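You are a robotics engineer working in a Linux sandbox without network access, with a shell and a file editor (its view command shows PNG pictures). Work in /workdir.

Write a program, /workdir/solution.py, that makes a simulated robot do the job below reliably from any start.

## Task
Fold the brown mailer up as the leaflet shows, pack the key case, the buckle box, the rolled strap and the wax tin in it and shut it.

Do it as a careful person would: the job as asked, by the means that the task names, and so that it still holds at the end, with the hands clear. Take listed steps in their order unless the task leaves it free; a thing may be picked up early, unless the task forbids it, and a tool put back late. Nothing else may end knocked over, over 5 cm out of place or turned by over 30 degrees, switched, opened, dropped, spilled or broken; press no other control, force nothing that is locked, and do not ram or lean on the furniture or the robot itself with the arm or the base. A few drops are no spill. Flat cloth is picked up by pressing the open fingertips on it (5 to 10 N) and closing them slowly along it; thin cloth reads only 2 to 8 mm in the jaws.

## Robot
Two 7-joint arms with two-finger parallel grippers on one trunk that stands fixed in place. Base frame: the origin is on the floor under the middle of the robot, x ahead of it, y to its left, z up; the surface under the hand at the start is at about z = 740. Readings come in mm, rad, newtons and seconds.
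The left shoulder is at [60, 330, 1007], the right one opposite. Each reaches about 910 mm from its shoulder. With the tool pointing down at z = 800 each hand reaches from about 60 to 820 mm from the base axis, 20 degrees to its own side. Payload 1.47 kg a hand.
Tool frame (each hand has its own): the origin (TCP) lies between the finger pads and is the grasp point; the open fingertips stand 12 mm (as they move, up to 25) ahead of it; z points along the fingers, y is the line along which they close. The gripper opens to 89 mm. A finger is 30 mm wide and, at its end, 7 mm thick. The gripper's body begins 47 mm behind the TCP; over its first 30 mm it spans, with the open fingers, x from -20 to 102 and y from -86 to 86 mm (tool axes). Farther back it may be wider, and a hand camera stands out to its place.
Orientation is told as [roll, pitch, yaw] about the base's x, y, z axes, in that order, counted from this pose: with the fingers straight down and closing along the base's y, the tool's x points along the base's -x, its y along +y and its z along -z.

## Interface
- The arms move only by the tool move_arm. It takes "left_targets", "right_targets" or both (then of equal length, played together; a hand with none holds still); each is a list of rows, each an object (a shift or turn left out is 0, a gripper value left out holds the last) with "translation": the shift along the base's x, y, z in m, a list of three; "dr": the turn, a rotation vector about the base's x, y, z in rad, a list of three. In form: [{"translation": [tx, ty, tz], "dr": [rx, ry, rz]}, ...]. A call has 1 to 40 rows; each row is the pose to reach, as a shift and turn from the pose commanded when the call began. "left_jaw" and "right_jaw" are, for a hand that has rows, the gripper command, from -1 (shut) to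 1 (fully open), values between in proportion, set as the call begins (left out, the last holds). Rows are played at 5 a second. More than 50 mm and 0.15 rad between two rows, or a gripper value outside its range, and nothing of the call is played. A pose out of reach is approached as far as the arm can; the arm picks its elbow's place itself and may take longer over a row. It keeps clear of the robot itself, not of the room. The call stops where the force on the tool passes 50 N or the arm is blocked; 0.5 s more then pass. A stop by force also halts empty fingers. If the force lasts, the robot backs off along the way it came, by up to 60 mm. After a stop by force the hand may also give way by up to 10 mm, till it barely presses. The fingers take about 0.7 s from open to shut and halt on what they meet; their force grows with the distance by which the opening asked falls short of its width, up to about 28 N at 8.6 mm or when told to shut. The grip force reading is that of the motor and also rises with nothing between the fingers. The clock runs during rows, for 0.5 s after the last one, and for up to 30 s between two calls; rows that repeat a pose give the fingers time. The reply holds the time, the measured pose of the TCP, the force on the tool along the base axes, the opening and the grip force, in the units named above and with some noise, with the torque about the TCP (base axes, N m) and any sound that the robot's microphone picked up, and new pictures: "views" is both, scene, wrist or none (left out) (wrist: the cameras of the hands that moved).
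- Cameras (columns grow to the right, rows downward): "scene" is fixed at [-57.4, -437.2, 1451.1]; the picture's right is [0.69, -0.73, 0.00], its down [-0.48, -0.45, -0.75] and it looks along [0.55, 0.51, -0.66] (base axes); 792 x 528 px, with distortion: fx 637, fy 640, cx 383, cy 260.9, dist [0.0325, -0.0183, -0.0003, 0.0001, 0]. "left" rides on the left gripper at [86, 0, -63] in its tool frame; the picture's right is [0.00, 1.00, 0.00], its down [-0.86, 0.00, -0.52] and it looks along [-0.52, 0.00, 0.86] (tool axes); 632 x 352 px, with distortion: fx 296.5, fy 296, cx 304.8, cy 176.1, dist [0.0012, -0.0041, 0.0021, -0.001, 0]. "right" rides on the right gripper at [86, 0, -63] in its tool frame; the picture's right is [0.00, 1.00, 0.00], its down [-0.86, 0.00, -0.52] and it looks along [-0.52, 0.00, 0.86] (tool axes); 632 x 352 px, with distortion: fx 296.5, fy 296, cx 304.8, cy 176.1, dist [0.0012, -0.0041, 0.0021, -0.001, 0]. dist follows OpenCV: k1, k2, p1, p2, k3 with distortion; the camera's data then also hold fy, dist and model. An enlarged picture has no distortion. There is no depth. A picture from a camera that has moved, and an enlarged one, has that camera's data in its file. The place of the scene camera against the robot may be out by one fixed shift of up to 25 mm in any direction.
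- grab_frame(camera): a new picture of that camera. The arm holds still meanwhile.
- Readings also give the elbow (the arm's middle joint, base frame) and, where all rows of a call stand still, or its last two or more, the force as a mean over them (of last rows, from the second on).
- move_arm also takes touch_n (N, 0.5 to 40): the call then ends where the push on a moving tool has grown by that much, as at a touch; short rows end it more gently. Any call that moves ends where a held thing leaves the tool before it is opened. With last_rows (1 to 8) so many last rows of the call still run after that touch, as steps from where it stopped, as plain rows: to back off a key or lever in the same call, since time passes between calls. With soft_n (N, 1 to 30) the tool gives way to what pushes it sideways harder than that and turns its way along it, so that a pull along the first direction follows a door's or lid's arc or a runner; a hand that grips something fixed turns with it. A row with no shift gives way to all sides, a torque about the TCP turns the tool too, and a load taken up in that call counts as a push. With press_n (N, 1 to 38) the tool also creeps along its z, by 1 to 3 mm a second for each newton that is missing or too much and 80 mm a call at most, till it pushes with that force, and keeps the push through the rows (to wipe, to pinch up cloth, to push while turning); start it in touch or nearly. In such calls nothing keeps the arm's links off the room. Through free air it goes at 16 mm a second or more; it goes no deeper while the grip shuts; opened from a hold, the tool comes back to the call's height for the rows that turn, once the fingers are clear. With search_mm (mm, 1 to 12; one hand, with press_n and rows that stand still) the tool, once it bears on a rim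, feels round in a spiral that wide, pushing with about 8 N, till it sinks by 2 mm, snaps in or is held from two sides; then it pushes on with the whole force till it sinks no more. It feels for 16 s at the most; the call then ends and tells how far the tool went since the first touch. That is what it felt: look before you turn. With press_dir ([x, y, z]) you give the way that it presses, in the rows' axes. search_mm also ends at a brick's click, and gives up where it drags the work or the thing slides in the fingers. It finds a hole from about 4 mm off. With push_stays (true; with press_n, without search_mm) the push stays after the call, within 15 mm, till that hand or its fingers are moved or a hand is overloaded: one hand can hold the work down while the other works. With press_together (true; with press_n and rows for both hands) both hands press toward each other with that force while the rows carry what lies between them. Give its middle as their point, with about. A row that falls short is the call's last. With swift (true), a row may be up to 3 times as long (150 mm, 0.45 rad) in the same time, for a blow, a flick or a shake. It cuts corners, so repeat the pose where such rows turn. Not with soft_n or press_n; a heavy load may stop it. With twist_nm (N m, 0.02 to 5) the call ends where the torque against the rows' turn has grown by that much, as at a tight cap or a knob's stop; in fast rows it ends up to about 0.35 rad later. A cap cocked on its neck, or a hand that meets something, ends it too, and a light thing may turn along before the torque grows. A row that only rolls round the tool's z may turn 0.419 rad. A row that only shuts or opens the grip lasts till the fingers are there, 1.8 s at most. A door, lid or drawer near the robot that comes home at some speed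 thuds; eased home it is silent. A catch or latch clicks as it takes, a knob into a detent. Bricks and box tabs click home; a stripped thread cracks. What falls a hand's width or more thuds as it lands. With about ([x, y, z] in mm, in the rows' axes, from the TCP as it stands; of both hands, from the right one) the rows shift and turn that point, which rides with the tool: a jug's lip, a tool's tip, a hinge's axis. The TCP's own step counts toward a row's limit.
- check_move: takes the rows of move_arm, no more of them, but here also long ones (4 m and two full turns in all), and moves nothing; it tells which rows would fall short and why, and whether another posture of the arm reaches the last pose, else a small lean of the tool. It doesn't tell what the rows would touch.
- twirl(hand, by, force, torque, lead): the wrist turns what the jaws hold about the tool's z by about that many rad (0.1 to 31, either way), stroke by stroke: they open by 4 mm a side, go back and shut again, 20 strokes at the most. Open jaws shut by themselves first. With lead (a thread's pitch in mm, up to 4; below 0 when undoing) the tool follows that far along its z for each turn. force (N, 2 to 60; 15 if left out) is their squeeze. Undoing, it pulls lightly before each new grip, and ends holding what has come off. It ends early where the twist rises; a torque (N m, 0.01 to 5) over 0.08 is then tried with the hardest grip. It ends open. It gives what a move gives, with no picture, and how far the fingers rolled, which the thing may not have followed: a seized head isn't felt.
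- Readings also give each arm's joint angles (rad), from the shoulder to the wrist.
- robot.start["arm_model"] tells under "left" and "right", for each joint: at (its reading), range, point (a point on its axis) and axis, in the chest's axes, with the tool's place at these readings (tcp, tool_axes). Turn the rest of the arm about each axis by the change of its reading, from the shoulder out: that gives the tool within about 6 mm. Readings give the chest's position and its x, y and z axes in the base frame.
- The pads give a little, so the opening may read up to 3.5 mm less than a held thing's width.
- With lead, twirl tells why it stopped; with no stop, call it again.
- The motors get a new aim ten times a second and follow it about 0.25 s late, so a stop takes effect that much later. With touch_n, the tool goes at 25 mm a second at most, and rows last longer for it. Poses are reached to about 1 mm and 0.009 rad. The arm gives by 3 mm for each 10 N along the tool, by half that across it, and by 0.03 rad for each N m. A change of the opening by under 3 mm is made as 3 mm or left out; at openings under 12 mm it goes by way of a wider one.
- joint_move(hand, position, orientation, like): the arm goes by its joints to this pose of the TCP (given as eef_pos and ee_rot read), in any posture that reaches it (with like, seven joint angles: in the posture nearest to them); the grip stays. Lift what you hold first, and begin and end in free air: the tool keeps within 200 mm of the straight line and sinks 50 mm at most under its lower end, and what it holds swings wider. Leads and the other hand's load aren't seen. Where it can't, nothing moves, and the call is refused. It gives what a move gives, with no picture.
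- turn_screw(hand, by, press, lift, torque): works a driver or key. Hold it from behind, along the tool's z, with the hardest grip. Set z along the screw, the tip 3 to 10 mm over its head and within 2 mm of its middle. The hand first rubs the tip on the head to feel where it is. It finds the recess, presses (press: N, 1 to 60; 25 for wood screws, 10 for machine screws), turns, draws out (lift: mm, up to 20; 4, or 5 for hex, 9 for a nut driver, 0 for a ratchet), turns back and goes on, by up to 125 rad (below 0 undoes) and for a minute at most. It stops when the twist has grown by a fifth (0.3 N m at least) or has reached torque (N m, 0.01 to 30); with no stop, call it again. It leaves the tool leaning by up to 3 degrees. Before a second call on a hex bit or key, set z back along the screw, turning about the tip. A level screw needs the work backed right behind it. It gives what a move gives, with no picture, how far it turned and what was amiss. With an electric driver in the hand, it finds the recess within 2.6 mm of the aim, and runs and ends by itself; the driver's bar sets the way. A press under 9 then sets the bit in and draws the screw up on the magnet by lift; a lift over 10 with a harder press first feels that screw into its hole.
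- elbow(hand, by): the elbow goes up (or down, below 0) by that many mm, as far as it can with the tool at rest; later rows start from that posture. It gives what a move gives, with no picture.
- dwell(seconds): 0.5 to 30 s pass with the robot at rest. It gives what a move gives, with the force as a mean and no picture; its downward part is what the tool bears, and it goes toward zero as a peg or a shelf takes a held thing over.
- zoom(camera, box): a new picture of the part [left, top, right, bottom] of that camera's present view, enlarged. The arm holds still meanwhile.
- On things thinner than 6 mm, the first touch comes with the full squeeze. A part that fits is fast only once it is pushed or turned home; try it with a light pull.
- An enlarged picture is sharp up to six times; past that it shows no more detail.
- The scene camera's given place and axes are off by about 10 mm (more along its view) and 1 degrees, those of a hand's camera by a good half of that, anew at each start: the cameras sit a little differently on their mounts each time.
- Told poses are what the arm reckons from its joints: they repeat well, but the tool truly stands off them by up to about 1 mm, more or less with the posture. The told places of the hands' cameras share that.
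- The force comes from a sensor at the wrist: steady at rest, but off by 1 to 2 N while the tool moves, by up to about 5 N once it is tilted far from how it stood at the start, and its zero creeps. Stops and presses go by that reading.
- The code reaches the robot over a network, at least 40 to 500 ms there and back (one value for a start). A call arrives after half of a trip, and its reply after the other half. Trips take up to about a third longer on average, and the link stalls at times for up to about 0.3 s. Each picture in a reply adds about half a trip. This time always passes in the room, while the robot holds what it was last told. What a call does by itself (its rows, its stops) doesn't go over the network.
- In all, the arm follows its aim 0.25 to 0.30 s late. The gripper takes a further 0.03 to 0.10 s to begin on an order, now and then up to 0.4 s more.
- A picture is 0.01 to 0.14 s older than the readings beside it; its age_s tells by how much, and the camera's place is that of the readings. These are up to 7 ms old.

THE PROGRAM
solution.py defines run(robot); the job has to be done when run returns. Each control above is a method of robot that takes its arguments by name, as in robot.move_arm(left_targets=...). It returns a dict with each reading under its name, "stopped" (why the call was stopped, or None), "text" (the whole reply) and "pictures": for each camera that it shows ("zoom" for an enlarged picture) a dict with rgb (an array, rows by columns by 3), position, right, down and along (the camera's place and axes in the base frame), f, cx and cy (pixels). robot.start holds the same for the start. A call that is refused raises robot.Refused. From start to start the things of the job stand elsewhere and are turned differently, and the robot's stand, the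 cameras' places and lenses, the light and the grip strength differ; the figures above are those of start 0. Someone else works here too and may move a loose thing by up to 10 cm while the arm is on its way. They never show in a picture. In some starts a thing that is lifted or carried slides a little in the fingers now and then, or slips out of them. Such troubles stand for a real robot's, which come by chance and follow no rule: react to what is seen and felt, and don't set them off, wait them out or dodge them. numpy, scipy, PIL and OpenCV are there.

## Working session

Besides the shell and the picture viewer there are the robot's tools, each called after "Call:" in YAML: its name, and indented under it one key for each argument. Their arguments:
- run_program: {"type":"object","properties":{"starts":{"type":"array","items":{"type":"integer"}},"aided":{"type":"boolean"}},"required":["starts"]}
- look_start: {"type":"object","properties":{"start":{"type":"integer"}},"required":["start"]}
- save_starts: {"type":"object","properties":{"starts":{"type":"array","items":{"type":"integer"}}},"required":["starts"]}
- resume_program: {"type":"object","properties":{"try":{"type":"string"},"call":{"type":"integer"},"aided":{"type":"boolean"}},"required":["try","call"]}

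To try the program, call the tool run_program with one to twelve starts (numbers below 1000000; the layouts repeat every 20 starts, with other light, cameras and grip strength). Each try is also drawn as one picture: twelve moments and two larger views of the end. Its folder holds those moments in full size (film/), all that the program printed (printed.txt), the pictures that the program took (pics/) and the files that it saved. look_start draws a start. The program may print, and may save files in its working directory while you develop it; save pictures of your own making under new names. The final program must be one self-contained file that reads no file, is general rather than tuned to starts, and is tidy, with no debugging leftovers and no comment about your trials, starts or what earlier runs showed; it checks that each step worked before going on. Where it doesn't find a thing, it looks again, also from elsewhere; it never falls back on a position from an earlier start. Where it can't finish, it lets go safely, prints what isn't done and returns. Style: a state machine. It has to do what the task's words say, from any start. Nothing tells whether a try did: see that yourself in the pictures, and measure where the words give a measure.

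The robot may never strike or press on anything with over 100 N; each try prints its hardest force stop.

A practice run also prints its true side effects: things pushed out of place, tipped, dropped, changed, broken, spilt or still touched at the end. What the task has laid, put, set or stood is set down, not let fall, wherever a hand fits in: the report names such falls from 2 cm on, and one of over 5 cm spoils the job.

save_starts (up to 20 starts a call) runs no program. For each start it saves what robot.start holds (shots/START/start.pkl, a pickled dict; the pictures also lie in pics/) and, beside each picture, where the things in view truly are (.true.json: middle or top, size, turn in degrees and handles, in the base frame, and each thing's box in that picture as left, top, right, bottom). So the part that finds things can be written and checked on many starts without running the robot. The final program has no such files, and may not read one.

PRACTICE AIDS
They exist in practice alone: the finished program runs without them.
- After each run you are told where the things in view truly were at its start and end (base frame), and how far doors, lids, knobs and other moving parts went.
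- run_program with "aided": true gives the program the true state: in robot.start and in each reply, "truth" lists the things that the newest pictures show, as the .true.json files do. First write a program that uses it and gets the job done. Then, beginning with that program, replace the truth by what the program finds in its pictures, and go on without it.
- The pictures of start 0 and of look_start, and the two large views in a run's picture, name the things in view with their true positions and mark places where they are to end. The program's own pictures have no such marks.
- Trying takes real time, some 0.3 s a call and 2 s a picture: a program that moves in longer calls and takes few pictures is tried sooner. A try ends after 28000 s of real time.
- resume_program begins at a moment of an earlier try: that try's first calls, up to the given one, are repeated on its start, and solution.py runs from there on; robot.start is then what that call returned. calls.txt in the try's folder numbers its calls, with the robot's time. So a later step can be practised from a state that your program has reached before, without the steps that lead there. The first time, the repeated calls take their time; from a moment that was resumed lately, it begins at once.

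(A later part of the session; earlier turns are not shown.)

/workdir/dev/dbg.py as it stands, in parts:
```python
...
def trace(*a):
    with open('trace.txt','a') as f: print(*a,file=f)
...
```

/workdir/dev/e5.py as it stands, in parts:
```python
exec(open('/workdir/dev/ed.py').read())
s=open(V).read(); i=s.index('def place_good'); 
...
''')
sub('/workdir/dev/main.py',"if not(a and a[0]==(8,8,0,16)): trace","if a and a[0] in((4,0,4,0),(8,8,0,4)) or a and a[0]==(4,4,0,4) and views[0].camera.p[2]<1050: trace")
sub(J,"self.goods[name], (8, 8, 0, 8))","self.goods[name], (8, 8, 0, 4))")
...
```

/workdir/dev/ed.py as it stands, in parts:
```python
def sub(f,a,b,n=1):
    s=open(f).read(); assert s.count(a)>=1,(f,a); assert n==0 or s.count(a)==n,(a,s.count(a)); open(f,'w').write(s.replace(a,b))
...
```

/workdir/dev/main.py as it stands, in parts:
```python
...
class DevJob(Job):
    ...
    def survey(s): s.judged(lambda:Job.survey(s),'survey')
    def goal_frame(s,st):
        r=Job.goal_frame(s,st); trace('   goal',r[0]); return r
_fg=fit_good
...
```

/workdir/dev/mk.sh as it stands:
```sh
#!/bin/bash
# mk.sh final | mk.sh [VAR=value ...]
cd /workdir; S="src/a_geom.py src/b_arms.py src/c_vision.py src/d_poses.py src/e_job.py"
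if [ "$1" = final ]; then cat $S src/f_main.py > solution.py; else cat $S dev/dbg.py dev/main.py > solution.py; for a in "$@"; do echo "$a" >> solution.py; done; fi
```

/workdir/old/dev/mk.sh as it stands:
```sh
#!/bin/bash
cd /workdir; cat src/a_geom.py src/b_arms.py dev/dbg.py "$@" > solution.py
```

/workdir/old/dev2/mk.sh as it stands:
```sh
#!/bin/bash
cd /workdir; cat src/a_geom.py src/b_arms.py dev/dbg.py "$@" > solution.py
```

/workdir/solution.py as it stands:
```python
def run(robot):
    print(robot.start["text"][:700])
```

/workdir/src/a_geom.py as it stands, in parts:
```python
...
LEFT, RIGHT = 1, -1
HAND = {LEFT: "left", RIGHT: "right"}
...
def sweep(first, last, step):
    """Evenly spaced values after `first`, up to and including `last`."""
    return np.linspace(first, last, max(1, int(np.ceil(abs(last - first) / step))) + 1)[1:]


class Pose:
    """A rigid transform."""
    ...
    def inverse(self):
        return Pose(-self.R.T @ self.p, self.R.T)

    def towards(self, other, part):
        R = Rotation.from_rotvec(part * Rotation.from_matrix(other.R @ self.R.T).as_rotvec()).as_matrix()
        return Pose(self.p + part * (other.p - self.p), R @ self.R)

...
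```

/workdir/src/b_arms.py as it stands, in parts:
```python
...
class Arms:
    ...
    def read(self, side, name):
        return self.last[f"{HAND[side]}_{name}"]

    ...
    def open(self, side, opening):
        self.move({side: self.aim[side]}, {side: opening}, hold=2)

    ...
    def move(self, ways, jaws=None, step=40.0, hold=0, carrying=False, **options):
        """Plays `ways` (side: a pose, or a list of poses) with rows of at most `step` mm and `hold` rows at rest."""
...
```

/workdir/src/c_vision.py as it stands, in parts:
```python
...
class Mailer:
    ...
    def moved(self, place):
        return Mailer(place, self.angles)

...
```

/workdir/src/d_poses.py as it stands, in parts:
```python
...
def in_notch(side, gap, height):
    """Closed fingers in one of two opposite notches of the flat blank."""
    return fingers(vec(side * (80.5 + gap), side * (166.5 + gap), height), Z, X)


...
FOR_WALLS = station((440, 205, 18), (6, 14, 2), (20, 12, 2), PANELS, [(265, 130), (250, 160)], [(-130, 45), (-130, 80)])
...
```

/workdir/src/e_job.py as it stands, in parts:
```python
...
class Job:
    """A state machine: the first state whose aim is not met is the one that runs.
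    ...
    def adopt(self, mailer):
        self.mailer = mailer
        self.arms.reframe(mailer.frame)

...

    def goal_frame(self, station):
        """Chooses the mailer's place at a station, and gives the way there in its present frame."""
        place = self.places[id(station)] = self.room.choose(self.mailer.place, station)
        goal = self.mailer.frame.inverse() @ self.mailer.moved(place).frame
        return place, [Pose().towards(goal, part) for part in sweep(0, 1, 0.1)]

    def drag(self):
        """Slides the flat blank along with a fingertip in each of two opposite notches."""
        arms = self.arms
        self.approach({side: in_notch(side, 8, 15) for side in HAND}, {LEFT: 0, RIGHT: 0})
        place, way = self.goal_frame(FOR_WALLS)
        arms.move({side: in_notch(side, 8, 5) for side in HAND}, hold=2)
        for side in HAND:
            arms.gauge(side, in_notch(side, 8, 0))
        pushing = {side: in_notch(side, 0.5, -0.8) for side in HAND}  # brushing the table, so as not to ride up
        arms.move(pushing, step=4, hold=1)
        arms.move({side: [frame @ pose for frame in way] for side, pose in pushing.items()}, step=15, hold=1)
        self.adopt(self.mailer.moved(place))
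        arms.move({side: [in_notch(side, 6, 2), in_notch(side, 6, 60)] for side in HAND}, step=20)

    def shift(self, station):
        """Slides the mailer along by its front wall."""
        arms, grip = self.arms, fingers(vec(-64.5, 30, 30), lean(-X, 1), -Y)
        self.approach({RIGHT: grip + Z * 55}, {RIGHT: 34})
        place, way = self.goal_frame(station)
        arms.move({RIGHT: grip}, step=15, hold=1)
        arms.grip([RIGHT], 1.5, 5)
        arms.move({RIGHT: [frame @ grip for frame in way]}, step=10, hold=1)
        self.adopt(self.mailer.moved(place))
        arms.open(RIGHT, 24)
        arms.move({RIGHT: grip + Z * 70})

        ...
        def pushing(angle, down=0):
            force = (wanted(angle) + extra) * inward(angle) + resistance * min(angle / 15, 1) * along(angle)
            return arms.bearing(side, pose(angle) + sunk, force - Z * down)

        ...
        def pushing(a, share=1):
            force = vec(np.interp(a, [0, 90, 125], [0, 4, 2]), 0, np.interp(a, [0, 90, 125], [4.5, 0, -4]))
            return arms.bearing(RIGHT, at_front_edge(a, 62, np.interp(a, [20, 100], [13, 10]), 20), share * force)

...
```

```bash
cd /workdir && python3 - <<'E'
exec(open('/workdir/dev/ed.py').read())
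sub(J,'''        place, way = self.goal_frame(FOR_WALLS)
''','''        way = self.way_to(FOR_WALLS)
''')
sub(J,'''in_notch(side, 0.5, -0.8) for side in HAND}  # brushing''','''in_notch(side, 0.5, -0.4) for side in HAND}  # brushing''')
sub(J,'''for side, pose in pushing.items()}, step=15, hold=1)
        self.adopt(self.mailer.moved(place))
''','''for side, pose in pushing.items()}, step=6, hold=1)
        self.follow(pushing[RIGHT])
''')
sub(J,'''        place, way = self.goal_frame(station)
''','''        way = self.way_to(station)
''')
sub(J,'''        arms.move({RIGHT: [frame @ grip for frame in way]}, step=10, hold=1)
        self.adopt(self.mailer.moved(place))
''','''        arms.move({RIGHT: [frame @ grip for frame in way]}, step=10, hold=1)
        self.follow(grip)
''')
sub(J,'''    def goal_frame(self, station):''','''    def way_to(self, station):''')
sub(J,'''        return place, [Pose().towards(goal, part) for part in sweep(0, 1, 0.1)]
''','''        return [Pose().towards(goal, part) for part in sweep(0, 1, 0.1)]

    def follow(self, hold):
        """Notes how far the mailer has come with the right hand, which has this hold on it."""
        frame = self.arms.frame @ self.arms.aim[RIGHT] @ hold.inverse()
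        self.adopt(self.mailer.moved((*frame.p[:2], frame.yaw)))
''')
sub('/workdir/dev/main.py',"""    def goal_frame(s,st):
        r=Job.goal_frame(s,st); trace('   goal',r[0]); return r""","""    def way_to(s,st):
        r=Job.way_to(s,st); trace('   goal',s.places[id(st)]); return r""")
E
cat src/a_geom.py | sed -n 1,88p; cat src/c_vision.py
```

```text
"""Folds the brown mailer, packs the four goods in it and shuts it.

A model of the mailer's panels is fitted to the outlines that the hands' cameras see, and all moves are laid out in
its frame. Creases are bent past their final angle, as the card springs back. `Job` holds the state machine.
"""
import re
from collections import Counter, namedtuple
from functools import cached_property, lru_cache, partial

import cv2
import numpy as np
from scipy.spatial.transform import Rotation

# ---------------------------------------------------------------- geometry
# Lengths are in mm and angles in degrees unless a name says otherwise.

X, Y, Z = np.eye(3)
LEFT, RIGHT = 1, -1
HAND = {LEFT: "left", RIGHT: "right"}
TOOL_DOWN = np.diag([-1.0, 1.0, -1.0])
TABLE = 740.0
SHOULDER = np.array([60.0, -330.0])  # the right one, from above


def vec(*values):
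    return np.array(values, float)


def unit(v):
    return np.asarray(v, float) / np.linalg.norm(v)


def cos(degrees):
    return np.cos(np.radians(degrees))


def sin(degrees):
    return np.sin(np.radians(degrees))


def turn(axis, degrees):
    return cv2.Rodrigues(unit(axis) * np.radians(degrees))[0]


def lean(towards, degrees):
    """The vertical, leaned over towards a level direction."""
    return Z * cos(degrees) + unit(towards) * sin(degrees)


def sweep(first, last, step):
    """Evenly spaced values after `first`, up to and including `last`."""
    return np.linspace(first, last, max(1, int(np.ceil(abs(last - first) / step))) + 1)[1:]


class Pose:
    """A rigid transform."""

    def __init__(self, p=(0, 0, 0), R=np.eye(3)):
        self.p, self.R = np.array(p, float), R

    def __matmul__(self, other):
        return Pose(self.p + self.R @ other.p, self.R @ other.R)

    def __call__(self, points):
        return np.asarray(points, float) @ self.R.T + self.p

    def __add__(self, shift):
        return Pose(self.p + shift, self.R)

    def __sub__(self, shift):
        return Pose(self.p - shift, self.R)

    def inverse(self):
        return Pose(-self.R.T @ self.p, self.R.T)

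    def towards(self, other, part):
        R = Rotation.from_rotvec(part * Rotation.from_matrix(other.R @ self.R.T).as_rotvec()).as_matrix()
        return Pose(self.p + part * (other.p - self.p), R @ self.R)

    @property
    def yaw(self):
        return np.degrees(np.arctan2(self.R[1, 0], self.R[0, 0]))


def level_pose(x, y, z, yaw):
    return Pose((x, y, z), turn(Z, yaw))



# ---------------------------------------------------------------- seeing


class View:
    """A picture, its camera and the colour of each pixel as hue shares that hardly change with the light."""

    def __init__(self, name, picture, mount=np.zeros(6)):
        self.name, self.mount = name, mount
        axes = np.column_stack([picture["right"], picture["down"], picture["along"]])
        self.told = Pose(picture["position"], Rotation.from_matrix(axes).as_matrix())
        self.correct(mount)
        self.focus = vec(picture["f"], picture.get("fy", picture["f"]))
        self.middle, self.dist = vec(picture["cx"], picture["cy"]), picture.get("dist", np.zeros(5))
        rgb = cv2.GaussianBlur(picture["rgb"].astype(np.float32), (0, 0), 0.7)
        red, green, blue = np.moveaxis(rgb, 2, 0)
        total, self.warmth = red + green + blue + 1, red - green
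        self.red, self.yellow, self.light = 100 * self.warmth / total, 100 * (green - blue) / total, total / 260
        self.lit = total > 75
        table = self.lit & (abs(self.red + 10.5) < 6) & (abs(self.yellow - 6) < 7)
        if table.mean() > 0.05:  # the green table serves as a colour card
            self.red -= np.median(self.red[table]) + 10.5
            self.yellow -= np.median(self.yellow[table]) - 6
            self.light /= np.median(self.light[table])
        card = self.lit & (self.red > 2.5) & (self.red < 15) & (self.yellow > 4.5) & (self.yellow < 15)
        table = self.lit & (abs(self.red + 10.5) < 5.5) & (abs(self.yellow - 6) < 5.5)
        self.kind = card.astype(np.float32) - table  # 1 card, -1 table, 0 anything else

    def correct(self, error):
        """Corrects the camera's told place by a shift and a turn in its own axes."""
        self.camera = self.told @ Pose(error[:3], cv2.Rodrigues(np.radians(error[3:]))[0])

    def project(self, points):
        seen = self.camera.inverse()(points)
        flat = np.clip(seen[..., :2] / np.maximum(seen[..., 2:], 5), -6, 6)
        r2 = np.minimum((flat ** 2).sum(-1, keepdims=True), 2)
        k1, k2, p1, p2, k3 = self.dist
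        skew = 2 * flat * (flat @ vec(p2, p1))[..., None] + r2 * vec(p2, p1)
        return (flat * (1 + r2 * (k1 + r2 * (k2 + r2 * k3))) + skew) * self.focus + self.middle

    def outline(self, points):
        return cv2.convexHull(self.project(points).astype(np.float32))[:, 0]

    def cover(self, outlines):
        """The pixels that polygons cover."""
        mask = np.zeros(self.kind.shape, np.uint8)
        for outline in outlines:
            cv2.fillPoly(mask, [np.round(outline * 8).astype(np.int32)], 1, shift=3)
        return mask


def sample(image, pixels):
    pixels = pixels.astype(np.float32)
    return cv2.remap(image, pixels[..., 0], pixels[..., 1], cv2.INTER_LINEAR, borderValue=0)


def climb(score, start, steps, halvings):
    """The values near `start` with the highest score, by steps along each of them in turn."""
    best, top, steps = np.array(start, float), score(np.array(start, float)), np.diag(steps).astype(float)
    for _ in range(halvings + 1):
        gained = True
        while gained:
            gained = False
            for step in (*steps, *-steps):
                while step.any() and (value := score(best + step)) > top:
                    best, top, gained = best + step, value, True
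        steps /= 2
    return best, top


class TableMap:
    """A grid over the table, 4 mm to a cell."""

    CELL = 4.0
    CORNER = vec(60, -560)
    SHAPE = (240, 320)

    @classmethod
    def points(cls, height):
        cells = np.moveaxis(np.indices(cls.SHAPE), 0, -1)
        return np.dstack([cells * cls.CELL + cls.CORNER, np.full(cls.SHAPE, height)])

    @classmethod
    def cells(cls, points):
        """The (column, row) of each point."""
        return ((points[..., :2] - cls.CORNER) / cls.CELL)[..., ::-1]

    @classmethod
    def kinds(cls, views):
        """What each view shows at each cell."""
        return np.array([sample(view.kind, view.project(cls.points(TABLE))) for view in views])

    @classmethod
    def hull(cls, region):
        if not region.any():
            raise Trouble("the table is not to be seen")
        outline = cv2.convexHull(np.argwhere(region)[:, ::-1].astype(np.int32))
        return cv2.fillConvexPoly(np.zeros(cls.SHAPE, np.uint8), outline, 1)

    @classmethod
    def table(cls, views):
        """The cells between those that the views show as table."""
        return cls.hull(cv2.blur(cls.kinds(views).sum(0), (9, 9)) < -0.8)

    @classmethod
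    def peak(cls, values):
        return vec(*np.unravel_index(values.argmax(), values.shape)) * cls.CELL + cls.CORNER


def rim_samples(outline, spacing=7):
    """Points along a panel's outline, and the outward direction at each."""
    corners = np.array([(x, y, 0) for x, y in outline], float)
    ends = np.roll(corners, -1, axis=0)
    way = np.sign(np.cross(corners, ends)[:, 2].sum())
    points, normals = [], []
    for a, b in zip(corners, ends):
        count = int(np.linalg.norm(b - a) / spacing)
        points += [a + (b - a) * (k + 0.5) / count for k in range(count)]
        normals += [way * np.cross(unit(b - a), Z)] * count
    return np.array(points), np.array(normals)


RIMS = {name: rim_samples(panel[3]) for name, panel in PANELS.items()}
FACES = {name: np.array([[(x, y, z) for x, y in panel[3]] for z in (0, CARD)]) for name, panel in PANELS.items()}


class Mailer:
    """Where the mailer is (x, y, yaw) and how far its creases are folded."""

    def __init__(self, place, angles):
        self.place, self.angles = np.array(place, float), dict(angles)
        self.frame = level_pose(*self.place[:2], TABLE, self.place[2])

    def changed(self, angles):
        return Mailer(self.place, {**self.angles, **angles})

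    def moved(self, place):
        return Mailer(place, self.angles)

    def loose(self):
        """The creases that stand free, and by how many degrees each may be off."""
        play = {name: 4 for name, angle in self.angles.items() if abs(angle) > 3}
        if "back" in play or "lid" in play:
            play.update(dict.fromkeys(("back", "lid", "tuck", "left wing", "right wing"), 4))
        for name in HAND.values():
            if self.angles[name + " inner"] > 85:
                play = {crease: off for crease, off in play.items() if not crease.startswith(name) or "wing" in crease}
                play.update(front=1, back=1)
        return play

    @cached_property
    def panels(self):
        return {name: self.frame @ folded(name, self.angles) for name in PANELS}

    def cover(self, view):
        faces = [face for name, pose in self.panels.items() for face in pose(FACES[name])]
        return view.cover(np.split(view.project(np.vstack(faces)), np.cumsum([len(face) for face in faces])[:-1]))

    def overlap(self, views):
        """The card that this shape covers in the pictures less the bare table that it covers, in pixels."""
        return sum(float(view.kind[self.cover(view) > 0].sum()) for view in views)

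    def misfit(self, views):
        """The share of bare table among the pixels that this shape covers, give or take a few mm."""
        nudged = [self.moved(self.place + (x, y, 0)) for x in (-3, 3) for y in (-3, 3)]
        kinds = np.concatenate([view.kind[np.all([shape.cover(view) for shape in nudged], axis=0)] for view in views])
        return (np.sum(kinds < 0) + 100) / (np.sum(kinds != 0) + 100)

    def edges(self, view, reach):
        """Points of the outline against the table: (panel, point in the blank, outward in the picture, pixel seen)."""
        cover, steps, found = self.cover(view).astype(np.float32), np.arange(-reach - 3, reach + 3.1, 0.5), []
        for name, pose in self.panels.items():
            points, normals = RIMS[name]
            eye = pose.inverse()(view.camera.p) - points
            # Where the dark cut edge shows, the outline seems to lie halfway down it.
            points = points + Z * CARD * np.where((eye * normals).sum(1) > 0, 0.5, eye[:, 2] > 0)[:, None]
            pixels = view.project(pose(points))
            along = view.project(pose(points + np.cross(normals, Z))) - pixels
            out = along[:, ::-1] * vec(1, -1) / (np.linalg.norm(along, axis=1, keepdims=True) + 1e-9)
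            covered = sample(cover, pixels[:, None] + out[:, None] * vec(-4, -2, 2, 4)[:, None])
            way = covered @ vec(0.5, 0.5, -0.5, -0.5)
            line = pixels[:, None] + (out * np.sign(way)[:, None])[:, None] * steps[:, None]
            warmth, kind = sample(view.warmth, line), sample(view.kind, line)
            fall = (warmth[:, 3:-9] - warmth[:, 9:-3]) * (kind[:, 1:-11] > 0.5) * (kind[:, 12:] < -0.5)
            for row in np.flatnonzero((np.abs(way) > 0.9) & (fall.max(1) > 8)):
                near = slice(fall[row].argmax() + 2, fall[row].argmax() + 11)
                slope = np.maximum(-np.diff(warmth[row, near]), 0) ** 2
                offset = (steps[near][1:] - 0.5) @ slope / slope.sum()
                normal = out[row] * np.sign(way[row])
                found.append((name, points[row], normal, pixels[row] + normal * offset))
        return found


def fit(mailer, views, mounts=None, reaches=(14, 6, 3, 2)):
    """Fits the mailer's place, its loose creases and, if given, the cameras' `mounts` to the outlines seen.

    Each view may be off a little more, as the arm is. Returns the mailer and how unsure its place is, in mm.
    """
    loose = mailer.loose()
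    cameras, first = list(mounts or ()), 3 + len(loose)
    start = np.concatenate([mailer.place, [mailer.angles[name] for name in loose],
                            np.zeros(6 * len(views) + 6 * len(cameras))])
    doubt = vec(10, 10, 3, *loose.values(), *([0.6] * 3 + [0.1] * 3) * len(views),
                *([5] * 3 + [0.5] * 3) * len(cameras))

    @lru_cache(maxsize=4)
    def shape(*values):
        return mailer.moved(values[:3]).changed(dict(zip(loose, values[3:])))

    def apply(values):
        errors = values[first:].reshape(-1, 6)
        if cameras:
            mounts.update(zip(cameras, errors[len(views):]))
        for view, error in zip(views, errors):
            view.correct(error + (mounts[view.name] if cameras else view.mount))
        return shape(*values[:first])

    def misses(values):
        poses = np.array([np.column_stack([pose.R, pose.p]) for pose in apply(values).panels.values()])
        return np.concatenate([((view.project(np.einsum("nij,nj->ni", poses[panel], points)) - seen) * out).sum(1)
                               for view, panel, points, out, seen in matches])

    values, spread = start.copy(), doubt
    for reach in reaches:
        matches = []
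        for view in views:
            if found := apply(values).edges(view, reach):
                names, points, out, seen = zip(*found)
                matches.append((view, [list(PANELS).index(name) for name in names],
                                np.column_stack([points, np.ones(len(points))]), np.array(out), np.array(seen)))
        if not matches:
            break
        miss = misses(values)
        J = np.column_stack([(misses(values + 0.01 * step) - miss) / 0.01 for step in np.diag(doubt)])
        change = np.zeros(len(values))
        for _ in range(8):
            weight = 1 / (1 + ((miss + J @ change) / (reach / 3)) ** 2)
            covariance = np.linalg.inv(J.T @ (J * weight[:, None]) + np.eye(len(values)))
            change = -covariance @ (J.T @ (miss * weight) + (values - start) / doubt)
        values, spread = values + change * doubt, np.sqrt(np.diag(covariance)) * doubt
    return apply(values), max(spread[:3] * vec(1, 1, 2.5))


def search(mailer, views, step):
    """Slides and turns the mailer's shape to where it covers most card."""
    return mailer.moved(climb(lambda place: mailer.moved(place).overlap(views), mailer.place,
                              (step, step, step / 4), int(np.log2(step / 2)))[0])


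def find_blank(views):
    """The flat blank's rough place, from no more than the pictures."""
    card = np.clip(TableMap.kinds(views).sum(0), -0.3, 1) * TableMap.table(views)
    middle = TableMap.peak(cv2.GaussianBlur(card, (0, 0), 110 / TableMap.CELL))
    flat = dict.fromkeys(PANELS, 0.0)
    guesses = [Mailer((*middle - 57 * vec(cos(yaw), sin(yaw)), yaw), flat) for yaw in range(-180, 180, 15)]
    guesses.sort(key=lambda guess: -guess.overlap(views))
    return max((search(guess, views, 32) for guess in guesses[:3]), key=lambda guess: guess.overlap(views))


class Room:
    """How far each spot on the table is from anything that stands on it, and from its front edge."""

    def __init__(self, views, blank):
        bare = TableMap.kinds(views).min(0) < -0.9
        free = bare.astype(np.uint8)
        for name, pose in blank.panels.items():
            outline = np.round(TableMap.cells(pose(FACES[name][0]))).astype(np.int32)
            cv2.polylines(cv2.fillPoly(free, [outline], 1), [outline], True, 1, 3)
        labels = cv2.connectedComponents(cv2.morphologyEx(free, cv2.MORPH_CLOSE, np.ones((3, 3))))[1]
        self.free = free = labels == labels[tuple(TableMap.cells(blank.frame.p).astype(int)[::-1])]
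        inland = np.cumsum(TableMap.hull(bare & free), axis=0)
        self.clear, self.inland = self.depth(free | (inland < 8)), self.depth(inland > 0)

    @staticmethod
    def depth(region):
        """How deep each cell lies in the region; below zero outside it."""
        inside, outside = (cv2.distanceTransform(part.astype(np.uint8), cv2.DIST_L2, 5) for part in (region, ~region))
        return (inside - outside) * TableMap.CELL

    def around(self, point):
        """How far the table is free round a point."""
        return sample(self.clear, TableMap.cells(point)[None, None])[0, 0]

    def behind(self, view):
        """The pixels that have free table for their backdrop."""
        pixels = np.moveaxis(np.indices(view.kind.shape)[::-1], 0, -1)
        rays = np.dstack([(pixels - view.middle) / view.focus, np.ones(view.kind.shape)]) @ view.camera.R.T
        spots = view.camera.p + rays * (TABLE - view.camera.p[2]) / np.minimum(rays[..., 2:], -0.05)
        return sample(self.free.astype(np.float32), TableMap.cells(spots)) > 0.5

    def choose(self, start, station):
        """The place near the station's own that has the room it needs, also on the way there from `start`."""
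        def lack(depth, place, points):
            cells = TableMap.cells(level_pose(*place[:2], TABLE, place[2])(points))
            return max(0, 15 - sample(depth, cells[None]).min()) ** 2

        def score(place):
            off = (place - station.place) / np.where(place < station.place, station.below, station.above)
            way = sum(lack(self.clear, start + (place - start) * part, station.sweeps) for part in (0.3, 0.5, 0.7))
            return -(off @ off + lack(self.inland, place, station.on_table) + lack(self.clear, place, station.needs)
                     + way / 4)

        return max((climb(score, first, (16, 16, 4), 3) for first in (station.place, start)), key=lambda f: f[1])[0]


def good_pixels(good, view):
    """1 where the picture shows the thing's colour or its print, -1 elsewhere, 0 where it is too dark to tell."""
    mask = cv2.morphologyEx((view.lit & good.colour(view)).astype(np.uint8), cv2.MORPH_OPEN, np.ones((3, 3)))
    for outline in cv2.findContours(mask, cv2.RETR_EXTERNAL, cv2.CHAIN_APPROX_SIMPLE)[0]:
        cv2.fillConvexPoly(mask, cv2.convexHull(outline), 1)
    return np.where(mask, 1, -1.0 * view.lit).astype(np.float32)


def fit_good(good, views, guess, steps):
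    """The pose near `guess` (by x, y, z and yaw) that fits the thing's outlines, and the least share that agrees."""
    pixels, points = [good_pixels(good, view) for view in views], rims(good)

    def covered(values):
        pose = guess @ level_pose(*values)
        for view, image in zip(views, pixels):
            outline = view.outline(pose(points))
            yield image[view.cover([outline]) > 0].sum(), cv2.contourArea(outline) + 1

    steps = vec(*steps) * vec(1, 1, 1, good.length != good.width)
    values = climb(lambda values: sum(hits for hits, _ in covered(values)), np.zeros(4), steps, 4)[0]
    return guess @ level_pose(*values), min(hits / area for hits, area in covered(values))


def round_about(good, pose, view, image):
    """The mean of an image of the view just round a thing."""
    inner, outer = (view.cover([view.outline(pose(rims(good) * vec(size, size, 1)))]) for size in (1.2, 1.7))
    return image[outer > inner].sum() / (np.sum(outer > inner) + 1)


def place_good(good, views, guess):
    """The same for a thing that lies on the board or on the bare table."""
    pose = fit_good(good, views, guess, (8, 8, 0, 8))[0]
    level = TABLE if round_about(good, pose, views[0], views[0].kind) < -0.4 else BOARD
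    return fit_good(good, views, pose + Z * (level - pose.p[2]), (4, 4, 0, 4))


def find_good(good, view, near):
    """The pose of a thing on the table or the board, from one picture of the region `near` it, or None."""
    points, pixels = TableMap.points(BOARD + 15), good_pixels(good, view)
    seen = np.maximum(sample(pixels, view.project(points)), 0) * TableMap.table([view])
    blob = np.subtract(*(cv2.GaussianBlur(seen, (0, 0), size / TableMap.CELL) for size in (12, 30)))
    blob *= np.exp(-(np.linalg.norm(points[..., :2] - near[:2], axis=2) / 300) ** 2)
    for _ in range(3):
        spot = TableMap.peak(blob)
        fits = [place_good(good, [view], level_pose(*spot, BOARD, yaw))
                for yaw in ((0, 60, 120) if good.length != good.width else (0,))]
        pose, share = max(fits, key=lambda f: f[1])
        if share > 0.6 and round_about(good, pose, view, pixels) < -0.6 and np.linalg.norm(pose.p[:2] - spot) < 30:
            return pose
        blob[np.linalg.norm(points[..., :2] - spot, axis=2) < 45] = 0
    return None
```

```bash
cd /workdir && cat dev/res.py; awk '/== roll the left/,/== tip the lid/' runs/100_start135/trace.txt | cut -c1-110 | sed -n 8,30p
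```

```text
# res.py RUN 'state name' [k-th] -> prints call number, appends RESUME to solution.py
import sys,pickle,glob,cv2,numpy as np
run=sorted(glob.glob('/workdir/runs/%s*'%sys.argv[1]))[-1]; D=pickle.load(open(run+'/looks.pkl','rb'))
d=[s for s in D['snaps'] if sys.argv[2] in s['tag']][int(sys.argv[3]) if len(sys.argv)>3 else 0]
d['room']=[np.round(cv2.resize(a,(80,60),interpolation=cv2.INTER_AREA)).astype(int).tolist() for a in D['room']]
open('/workdir/solution.py','a').write('RESUME=%r\n'%d); print(run.split('/')[-1],'call',d['n'],d['tag'])
273 t540 L[0 1 0]w60 R[-1 0 26]w0 (470,209,-0) 17/0 LO=84
274 t544 L[1 2 3]w60 R[-1 -0 27]w0 (470,209,-0) 17/0 LBE=100 LT=39 LI=41 LO=92 LFE=106
275 t546 L[1 0 2]w50 R[-1 -0 1]w0 (470,209,-0) 17/0 LBE=96 LI=44 LO=90 LFE=90 STOP stopped in row 4 (left hand
276 t548 L[1 0 3]w50 R[-2 -0 28]w0 (470,209,-0) 17/0 LBE=93 LI=46
277 t549 L[-0 0 3]w41 R[-2 -1 29]w0 (470,209,-0) 17/0 LI=48
278 t550 L[-0 0 3]w33 R[-2 -0 28]w0 (470,209,-0) 17/0 LI=46
279 t552 L[0 0 3]w25 R[-1 -1 3]w0 (470,209,-0) 17/0 LI=41 STOP stopped in row 3 (left hand): the held thing le
280 t553 L[-0 0 5]w26 R[-1 0 29]w0 (470,209,-0) 17/0 
281 t555 L[-0 1 5]w26 R[-1 0 0]w0 (470,209,-0) 17/0 
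283 t559 L[-0 0 4]w26 R[0 -0 3]w0 (470,209,-0) 17/0 
284 t560 L[0 1 4]w26 R[-1 0 0]w0 (470,209,-0) 17/0 front=85
285 t562 L[-0 1 5]w26 R[-1 -0 0]w0 (470,209,-0) 17/0 
286 t566 L[-0 0 4]w26 R[-3 -0 4]w0 (470,209,-0) 17/0 LBE=90
287 t568 L[1 -0 5]w22 R[-3 -1 4]w0 (470,209,-0) 17/0 LT=73 LI=46
288 t571 L[1 -0 1]w20 R[-1 -0 2]w0 (470,209,-0) 17/0 LT=96 LI=48 STOP stopped in row 6 (left hand): the held t
289 t573 L[-1 -1 5]w20 R[-1 0 3]w0 (470,209,-0) 17/0 LT=98
290 t577 L[0 0 2]w26 R[-1 -0 3]w0 (469,210,-0) 17/0 LI=61
291 t580 L[-0 0 1]w27 R[-0 0 1]w0 (469,210,-0) 17/0 back=88
293 t582 L[1 0 -0]w27 R[-2 -1 19]w0 (469,210,-0) 17/0 
294 t584 L[1 -0 -1]w27 R[-0 1 25]w0 (469,210,-0) 17/0 
295 t586 L[-0 2 1]w20 R[-0 1 25]w0 (469,210,-0) 17/0 back=84 LT=82 LI=85
296 t589 L[0 4 -4]w10 R[-1 -0 26]w0 (469,209,0) 17/0 LT=70 LI=110
297 t592 L[-7 6 12]w10 R[-0 -0 25]w0 (469,209,-0) 17/0 LT=75 LI=105
```

```bash
cd /workdir && dev/mk.sh final && awk 'length>120' solution.py | wc -l && python3 -m pyflakes solution.py 2>/dev/null; OMP_NUM_THREADS=1 timeout 500 python3 dev/fake.py 9 2>&1 | tail -5; dev/mk.sh final; tail -5 solution.py; wc -l solution.py
```

```text
0
  File "<string>", line 1043, in view
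  File "/workdir/dev/fake.py", line 51, in grab_frame
    p=dict(s.pic[camera]); j=G['SPY'].job; s.r['t']+=.3
                             ~^^^^^^^
KeyError: 'SPY'
            self.checked.add("box")


def run(robot):
    Job(robot).run()
1677 solution.py
```

```bash
cd /workdir && dev/mk.sh; OMP_NUM_THREADS=1 timeout 550 python3 dev/fake.py 9 2>&1 | tail -5; dev/mk.sh final; tail -3 solution.py
```

```text
end check the box call 516 t 1040 shorts [] rise {1: 0.0, -1: 0.0}
left min [-1.0, -1.1, -0.5, 1.3, -0.7, -0.0, -1.8] max [0.7, 0.9, 1.3, 3.1, 1.6, 1.7, 2.3]
right min [-0.1, -0.5, -1.2, 1.1, -0.9, -0.4, -2.9] max [1.9, 1.0, 0.5, 2.8, 1.4, 1.8, 2.6]

def run(robot):
    Job(robot).run()
```

Call:
run_program:
  starts: [160,161,162,163,164,165,166,167,168,169,172,175]

```text
start 160: the program ran to its end; ended at 1222 s after 560 calls; force stops 0; side effects: none; picture: runs/103_start160/film.png
truly, at the start (base frame, mm): brown mailer middle [453.0, 189.0, 741.0], turned -72.0 degrees; key case middle [448.0, -215.0, 758.0], turned -54.0 degrees; brown mailer inside top [456.0, 190.0, 743.0], turned -72.0 degrees; buckle box middle [373.0, -268.0, 759.0], turned -54.0 degrees; rolled strap middle [430.0, -346.0, 759.0], turned -54.0 degrees; wax tin middle [508.0, -297.0, 758.0], turned -54.0 degrees; spares board middle [432.0, -280.0, 744.0], turned -54.0 degrees; lining middle [429.0, -556.0, 755.0], its own corners [[391.0, -586.0, 741.0], [341.0, -519.0, 741.0], [392.0, -517.0, 768.0], [511.0, -631.0, 741.0]], 31% lying open; brown mailer front wall middle [362.0, 160.0, 741.0], turned to 0.0 degrees (shut 90.0, open 0.0); brown mailer right outer wall middle [494.0, 61.0, 741.0], turned to 0.0 degrees (shut 90.0, open 0.0); brown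 mailer right front ear middle [403.0, 38.0, 741.0], turned to -0.0 degrees (shut 90.0, open 0.0); brown mailer right wall top middle [505.0, 28.0, 741.0], turned to 0.0 degrees (shut 90.0, open 0.0); brown mailer back wall middle [544.0, 219.0, 741.0], turned to -0.0 degrees (shut 90.0, open 0.0); brown mailer right back ear middle [582.0, 96.0, 741.0], turned to 0.0 degrees (shut 90.0, open 0.0); brown mailer right inner wall middle [516.0, -5.0, 741.0], turned to 0.0 degrees (shut 90.0, open 0.0); brown mailer left outer wall middle [411.0, 318.0, 741.0], turned to 0.0 degrees (shut 90.0, open 0.0)
truly, at the end (base frame, mm): brown mailer right wall top middle [530.0, 53.0, 805.0], turned to 89.2 degrees (shut 90.0, open 0.0); brown mailer left wall top middle [452.0, 237.0, 805.0], turned to 89.4 degrees (shut 90.0, open 0.0); brown mailer right lid wing middle [527.0, 60.0, 779.0], turned to 89.0 degrees (shut 90.0, open 0.0); brown mailer left lid wing middle [455.0, 230.0, 779.0], turned to 89.0 degrees (shut 90.0, open 0.0); brown mailer right outer wall middle [531.0, 50.0, 773.0], turned to 89.6 degrees (shut 90.0, open 0.0); brown mailer left outer wall middle [450.0, 240.0, 773.0], turned to 89.6 degrees (shut 90.0, open 0.0); brown mailer right inner wall middle [529.0, 56.0, 774.0], turned to 90.2 degrees (shut 90.0, open 0.0); brown mailer left inner wall middle [453.0, 234.0, 774.0], turned to 89.9 degrees (shut 90.0, open 0.0); brown mailer lid middle [491.0, 145.0, 802.0], turned to 90.9 degrees (shut 90.0, open 0.0); brown mailer front wall middle [432.0, 120.0, 773.0], turned to 89.1 degrees (shut 90.0, open 0.0); brown mailer tuck flap middle [434.0, 121.0, 772.0], turned to 88.7 degrees (shut 90.0, open 0.0); brown mailer back wall middle [549.0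, 170.0, 773.0], turned to 91.2 degrees (shut 90.0, open 0.0); spares board middle [432.0, -280.0, 744.0], turned -54.0 degrees; mailer leaflet middle [858.0, 157.0, 873.0], turned -107.0 degrees
truly, parts that move: brown mailer front wall turns from 90 (shut) to 0 (open) degrees: 0 at the start, 0 to 149.5 on the way, 89.1 at the end; brown mailer right outer wall turns from 90 (shut) to 0 (open) degrees: 0 at the start, 0 to 90.4 on the way, 89.6 at the end; brown mailer right front ear turns from 90 (shut) to 0 (open) degrees: -0 at the start, -32.6 to 140.3 on the way, 89.6 at the end; brown mailer right wall top turns from 90 (shut) to 0 (open) degrees: 0 at the start, -0.7 to 98.3 on the way, 89.2 at the end; brown mailer back wall turns from 90 (shut) to 0 (open) degrees: -0 at the start, -0 to 99.5 on the way, 91.2 at the end; brown mailer right back ear turns from 90 (shut) to 0 (open) degrees: 0 at the start, -0.7 to 138.6 on the way, 89.6 at the end; brown mailer right inner wall turns from 90 (shut) to 0 (open) degrees: 0 at the start, -0.2 to 109.2 on the way, 90.2 at the end; brown mailer left outer wall turns from 90 (shut) to 0 (open) degrees: 0 at the start, -0.2 to 91.5 on the way, 89.6 at the end
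lift the right side: the finger slipped off the edge

start 161: the program ran to its end; ended at 1157 s after 595 calls; force stops 0; side effects: none; picture: runs/103_start161/film.png
truly, at the start (base frame, mm): brown mailer middle [551.0, 246.0, 741.0], turned -128.0 degrees; key case middle [620.0, -257.0, 758.0], turned 160.0 degrees; brown mailer inside top [554.0, 243.0, 743.0], turned -128.0 degrees; buckle box middle [653.0, -171.0, 759.0], turned 160.0 degrees; rolled strap middle [562.0, -138.0, 759.0], turned 160.0 degrees; wax tin middle [525.0, -223.0, 758.0], turned 160.0 degrees; brown mailer right outer wall middle [467.0, 139.0, 741.0], turned to 0.0 degrees (shut 90.0, open 0.0); brown mailer right wall top middle [446.0, 112.0, 741.0], turned to 0.0 degrees (shut 90.0, open 0.0); brown mailer right front ear middle [397.0, 203.0, 741.0], turned to -0.0 degrees (shut 90.0, open 0.0); brown mailer right inner wall middle [425.0, 85.0, 741.0], turned to 0.0 degrees (shut 90.0, open 0.0); spares board middle [597.0, -193.0, 744.0], turned 160.0 degrees; brown mailer right back ear middle [546.0, 86.0, 741.0], turned to 0.0 degrees (shut 90.0, open 0.0); brown mailer front wall middle [476.0, 304.0, 741.0], turned to 0.0 degrees (shut 90.0, open 0.0); brown mailer back wall middle [626.0, 187.0, 741.0], turned to -0.0 degrees (shut 90.0, open 0.0); brown mailer right lid wing middle [630.0, 37.0, 741.0], turned to 0.0 degrees (shut 90.0, open 0.0); lining middle [529.0, -506.0, 755.0], its own corners [[491.0, -536.0, 741.0], [441.0, -469.0, 741.0], [492.0, -467.0, 768.0], [611.0, -581.0, 741.0]], 31% lying open
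truly, at the end (base frame, mm): brown mailer right wall top middle [529.0, 55.0, 805.0], turned to 89.4 degrees (shut 90.0, open 0.0); brown mailer left wall top middle [450.0, 240.0, 804.0], turned to 93.7 degrees (shut 90.0, open 0.0); brown mailer right lid wing middle [525.0, 62.0, 779.0], turned to 89.0 degrees (shut 90.0, open 0.0); brown mailer left lid wing middle [453.0, 233.0, 779.0], turned to 89.0 degrees (shut 90.0, open 0.0); brown mailer right outer wall middle [530.0, 52.0, 773.0], turned to 89.6 degrees (shut 90.0, open 0.0); brown mailer left outer wall middle [449.0, 243.0, 773.0], turned to 89.6 degrees (shut 90.0, open 0.0); brown mailer right inner wall middle [527.0, 59.0, 774.0], turned to 90.0 degrees (shut 90.0, open 0.0); brown mailer left inner wall middle [452.0, 236.0, 773.0], turned to 85.6 degrees (shut 90.0, open 0.0); brown mailer lid middle [490.0, 148.0, 802.0], turned to 90.9 degrees (shut 90.0, open 0.0); brown mailer front wall middle [430.0, 122.0, 773.0], turned to 89.2 degrees (shut 90.0, open 0.0); brown mailer tuck flap middle [433.0, 124.0, 772.0], turned to 88.7 degrees (shut 90.0, open 0.0); brown mailer back wall middle [548.0, 172.0, 773.0], turned to 91.2 degrees (shut 90.0, open 0.0); spares board middle [597.0, -193.0, 744.0], turned 160.0 degrees
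truly, parts that move: brown mailer right outer wall turns from 90 (shut) to 0 (open) degrees: 0 at the start, 0 to 90.4 on the way, 89.6 at the end; brown mailer right wall top turns from 90 (shut) to 0 (open) degrees: 0 at the start, -0.6 to 98.6 on the way, 89.4 at the end; brown mailer right front ear turns from 90 (shut) to 0 (open) degrees: -0 at the start, -40.4 to 140.2 on the way, 89.6 at the end; brown mailer right inner wall turns from 90 (shut) to 0 (open) degrees: 0 at the start, -0.2 to 108.3 on the way, 90 at the end; brown mailer right back ear turns from 90 (shut) to 0 (open) degrees: 0 at the start, 0 to 138.8 on the way, 89.6 at the end; brown mailer front wall turns from 90 (shut) to 0 (open) degrees: 0 at the start, 0 to 151.4 on the way, 89.2 at the end; brown mailer back wall turns from 90 (shut) to 0 (open) degrees: -0 at the start, -0 to 97.2 on the way, 91.2 at the end; brown mailer right lid wing turns from 90 (shut) to 0 (open) degrees: 0 at the start, -0.1 to 100.1 on the way, 89 at the end
lift the right side: the finger slipped off the edge

start 162: the program ran to its end; ended at 1159 s after 565 calls; force stops 0; side effects: none; picture: runs/103_start162/film.png
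truly, at the start (base frame, mm): brown mailer middle [426.0, 134.0, 741.0], turned -71.0 degrees; key case middle [360.0, -353.0, 758.0], turned 126.0 degrees; brown mailer inside top [430.0, 136.0, 743.0], turned -71.0 degrees; buckle box middle [435.0, -300.0, 759.0], turned 126.0 degrees; rolled strap middle [378.0, -222.0, 759.0], turned 126.0 degrees; wax tin middle [300.0, -272.0, 758.0], turned 126.0 degrees; spares board middle [376.0, -288.0, 744.0], turned 126.0 degrees; brown mailer front wall middle [336.0, 103.0, 741.0], turned to 0.0 degrees (shut 90.0, open 0.0); brown mailer right front ear middle [380.0, -18.0, 741.0], turned to -0.0 degrees (shut 90.0, open 0.0); brown mailer right outer wall middle [471.0, 7.0, 741.0], turned to 0.0 degrees (shut 90.0, open 0.0); lining middle [429.0, -606.0, 755.0], its own corners [[391.0, -636.0, 741.0], [341.0, -569.0, 741.0], [392.0, -567.0, 768.0], [511.0, -681.0, 741.0]], 31% lying open; brown mailer right wall top middle [483.0, -26.0, 741.0], turned to 0.0 degrees (shut 90.0, open 0.0); brown mailer back wall middle [516.0, 166.0, 741.0], turned to -0.0 degrees (shut 90.0, open 0.0); brown mailer left front ear middle [295.0, 224.0, 741.0], turned to -0.0 degrees (shut 90.0, open 0.0); brown mailer left outer wall middle [381.0, 262.0, 741.0], turned to 0.0 degrees (shut 90.0, open 0.0); brown mailer right back ear middle [558.0, 44.0, 741.0], turned to 0.0 degrees (shut 90.0, open 0.0)
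truly, at the end (base frame, mm): brown mailer right wall top middle [533.0, 52.0, 805.0], turned to 87.1 degrees (shut 90.0, open 0.0); brown mailer left wall top middle [460.0, 238.0, 804.0], turned to 91.5 degrees (shut 90.0, open 0.0); brown mailer right lid wing middle [530.0, 59.0, 779.0], turned to 89.0 degrees (shut 90.0, open 0.0); brown mailer right outer wall middle [535.0, 49.0, 773.0], turned to 89.6 degrees (shut 90.0, open 0.0); brown mailer left lid wing middle [462.0, 231.0, 779.0], turned to 89.0 degrees (shut 90.0, open 0.0); brown mailer right inner wall middle [532.0, 55.0, 774.0], turned to 92.3 degrees (shut 90.0, open 0.0); brown mailer left outer wall middle [458.0, 241.0, 773.0], turned to 89.6 degrees (shut 90.0, open 0.0); brown mailer left inner wall middle [461.0, 234.0, 773.0], turned to 87.8 degrees (shut 90.0, open 0.0); brown mailer lid middle [497.0, 145.0, 802.0], turned to 90.9 degrees (shut 90.0, open 0.0); brown mailer front wall middle [437.0, 121.0, 773.0], turned to 89.2 degrees (shut 90.0, open 0.0); brown mailer tuck flap middle [439.0, 122.0, 772.0], turned to 88.7 degrees (shut 90.0, open 0.0); brown mailer back wall middle [555.0, 168.0, 773.0], turned to 91.2 degrees (shut 90.0, open 0.0); mailer leaflet middle [864.0, 25.0, 873.0], turned -101.0 degrees; spares board middle [376.0, -288.0, 744.0], turned 126.0 degrees
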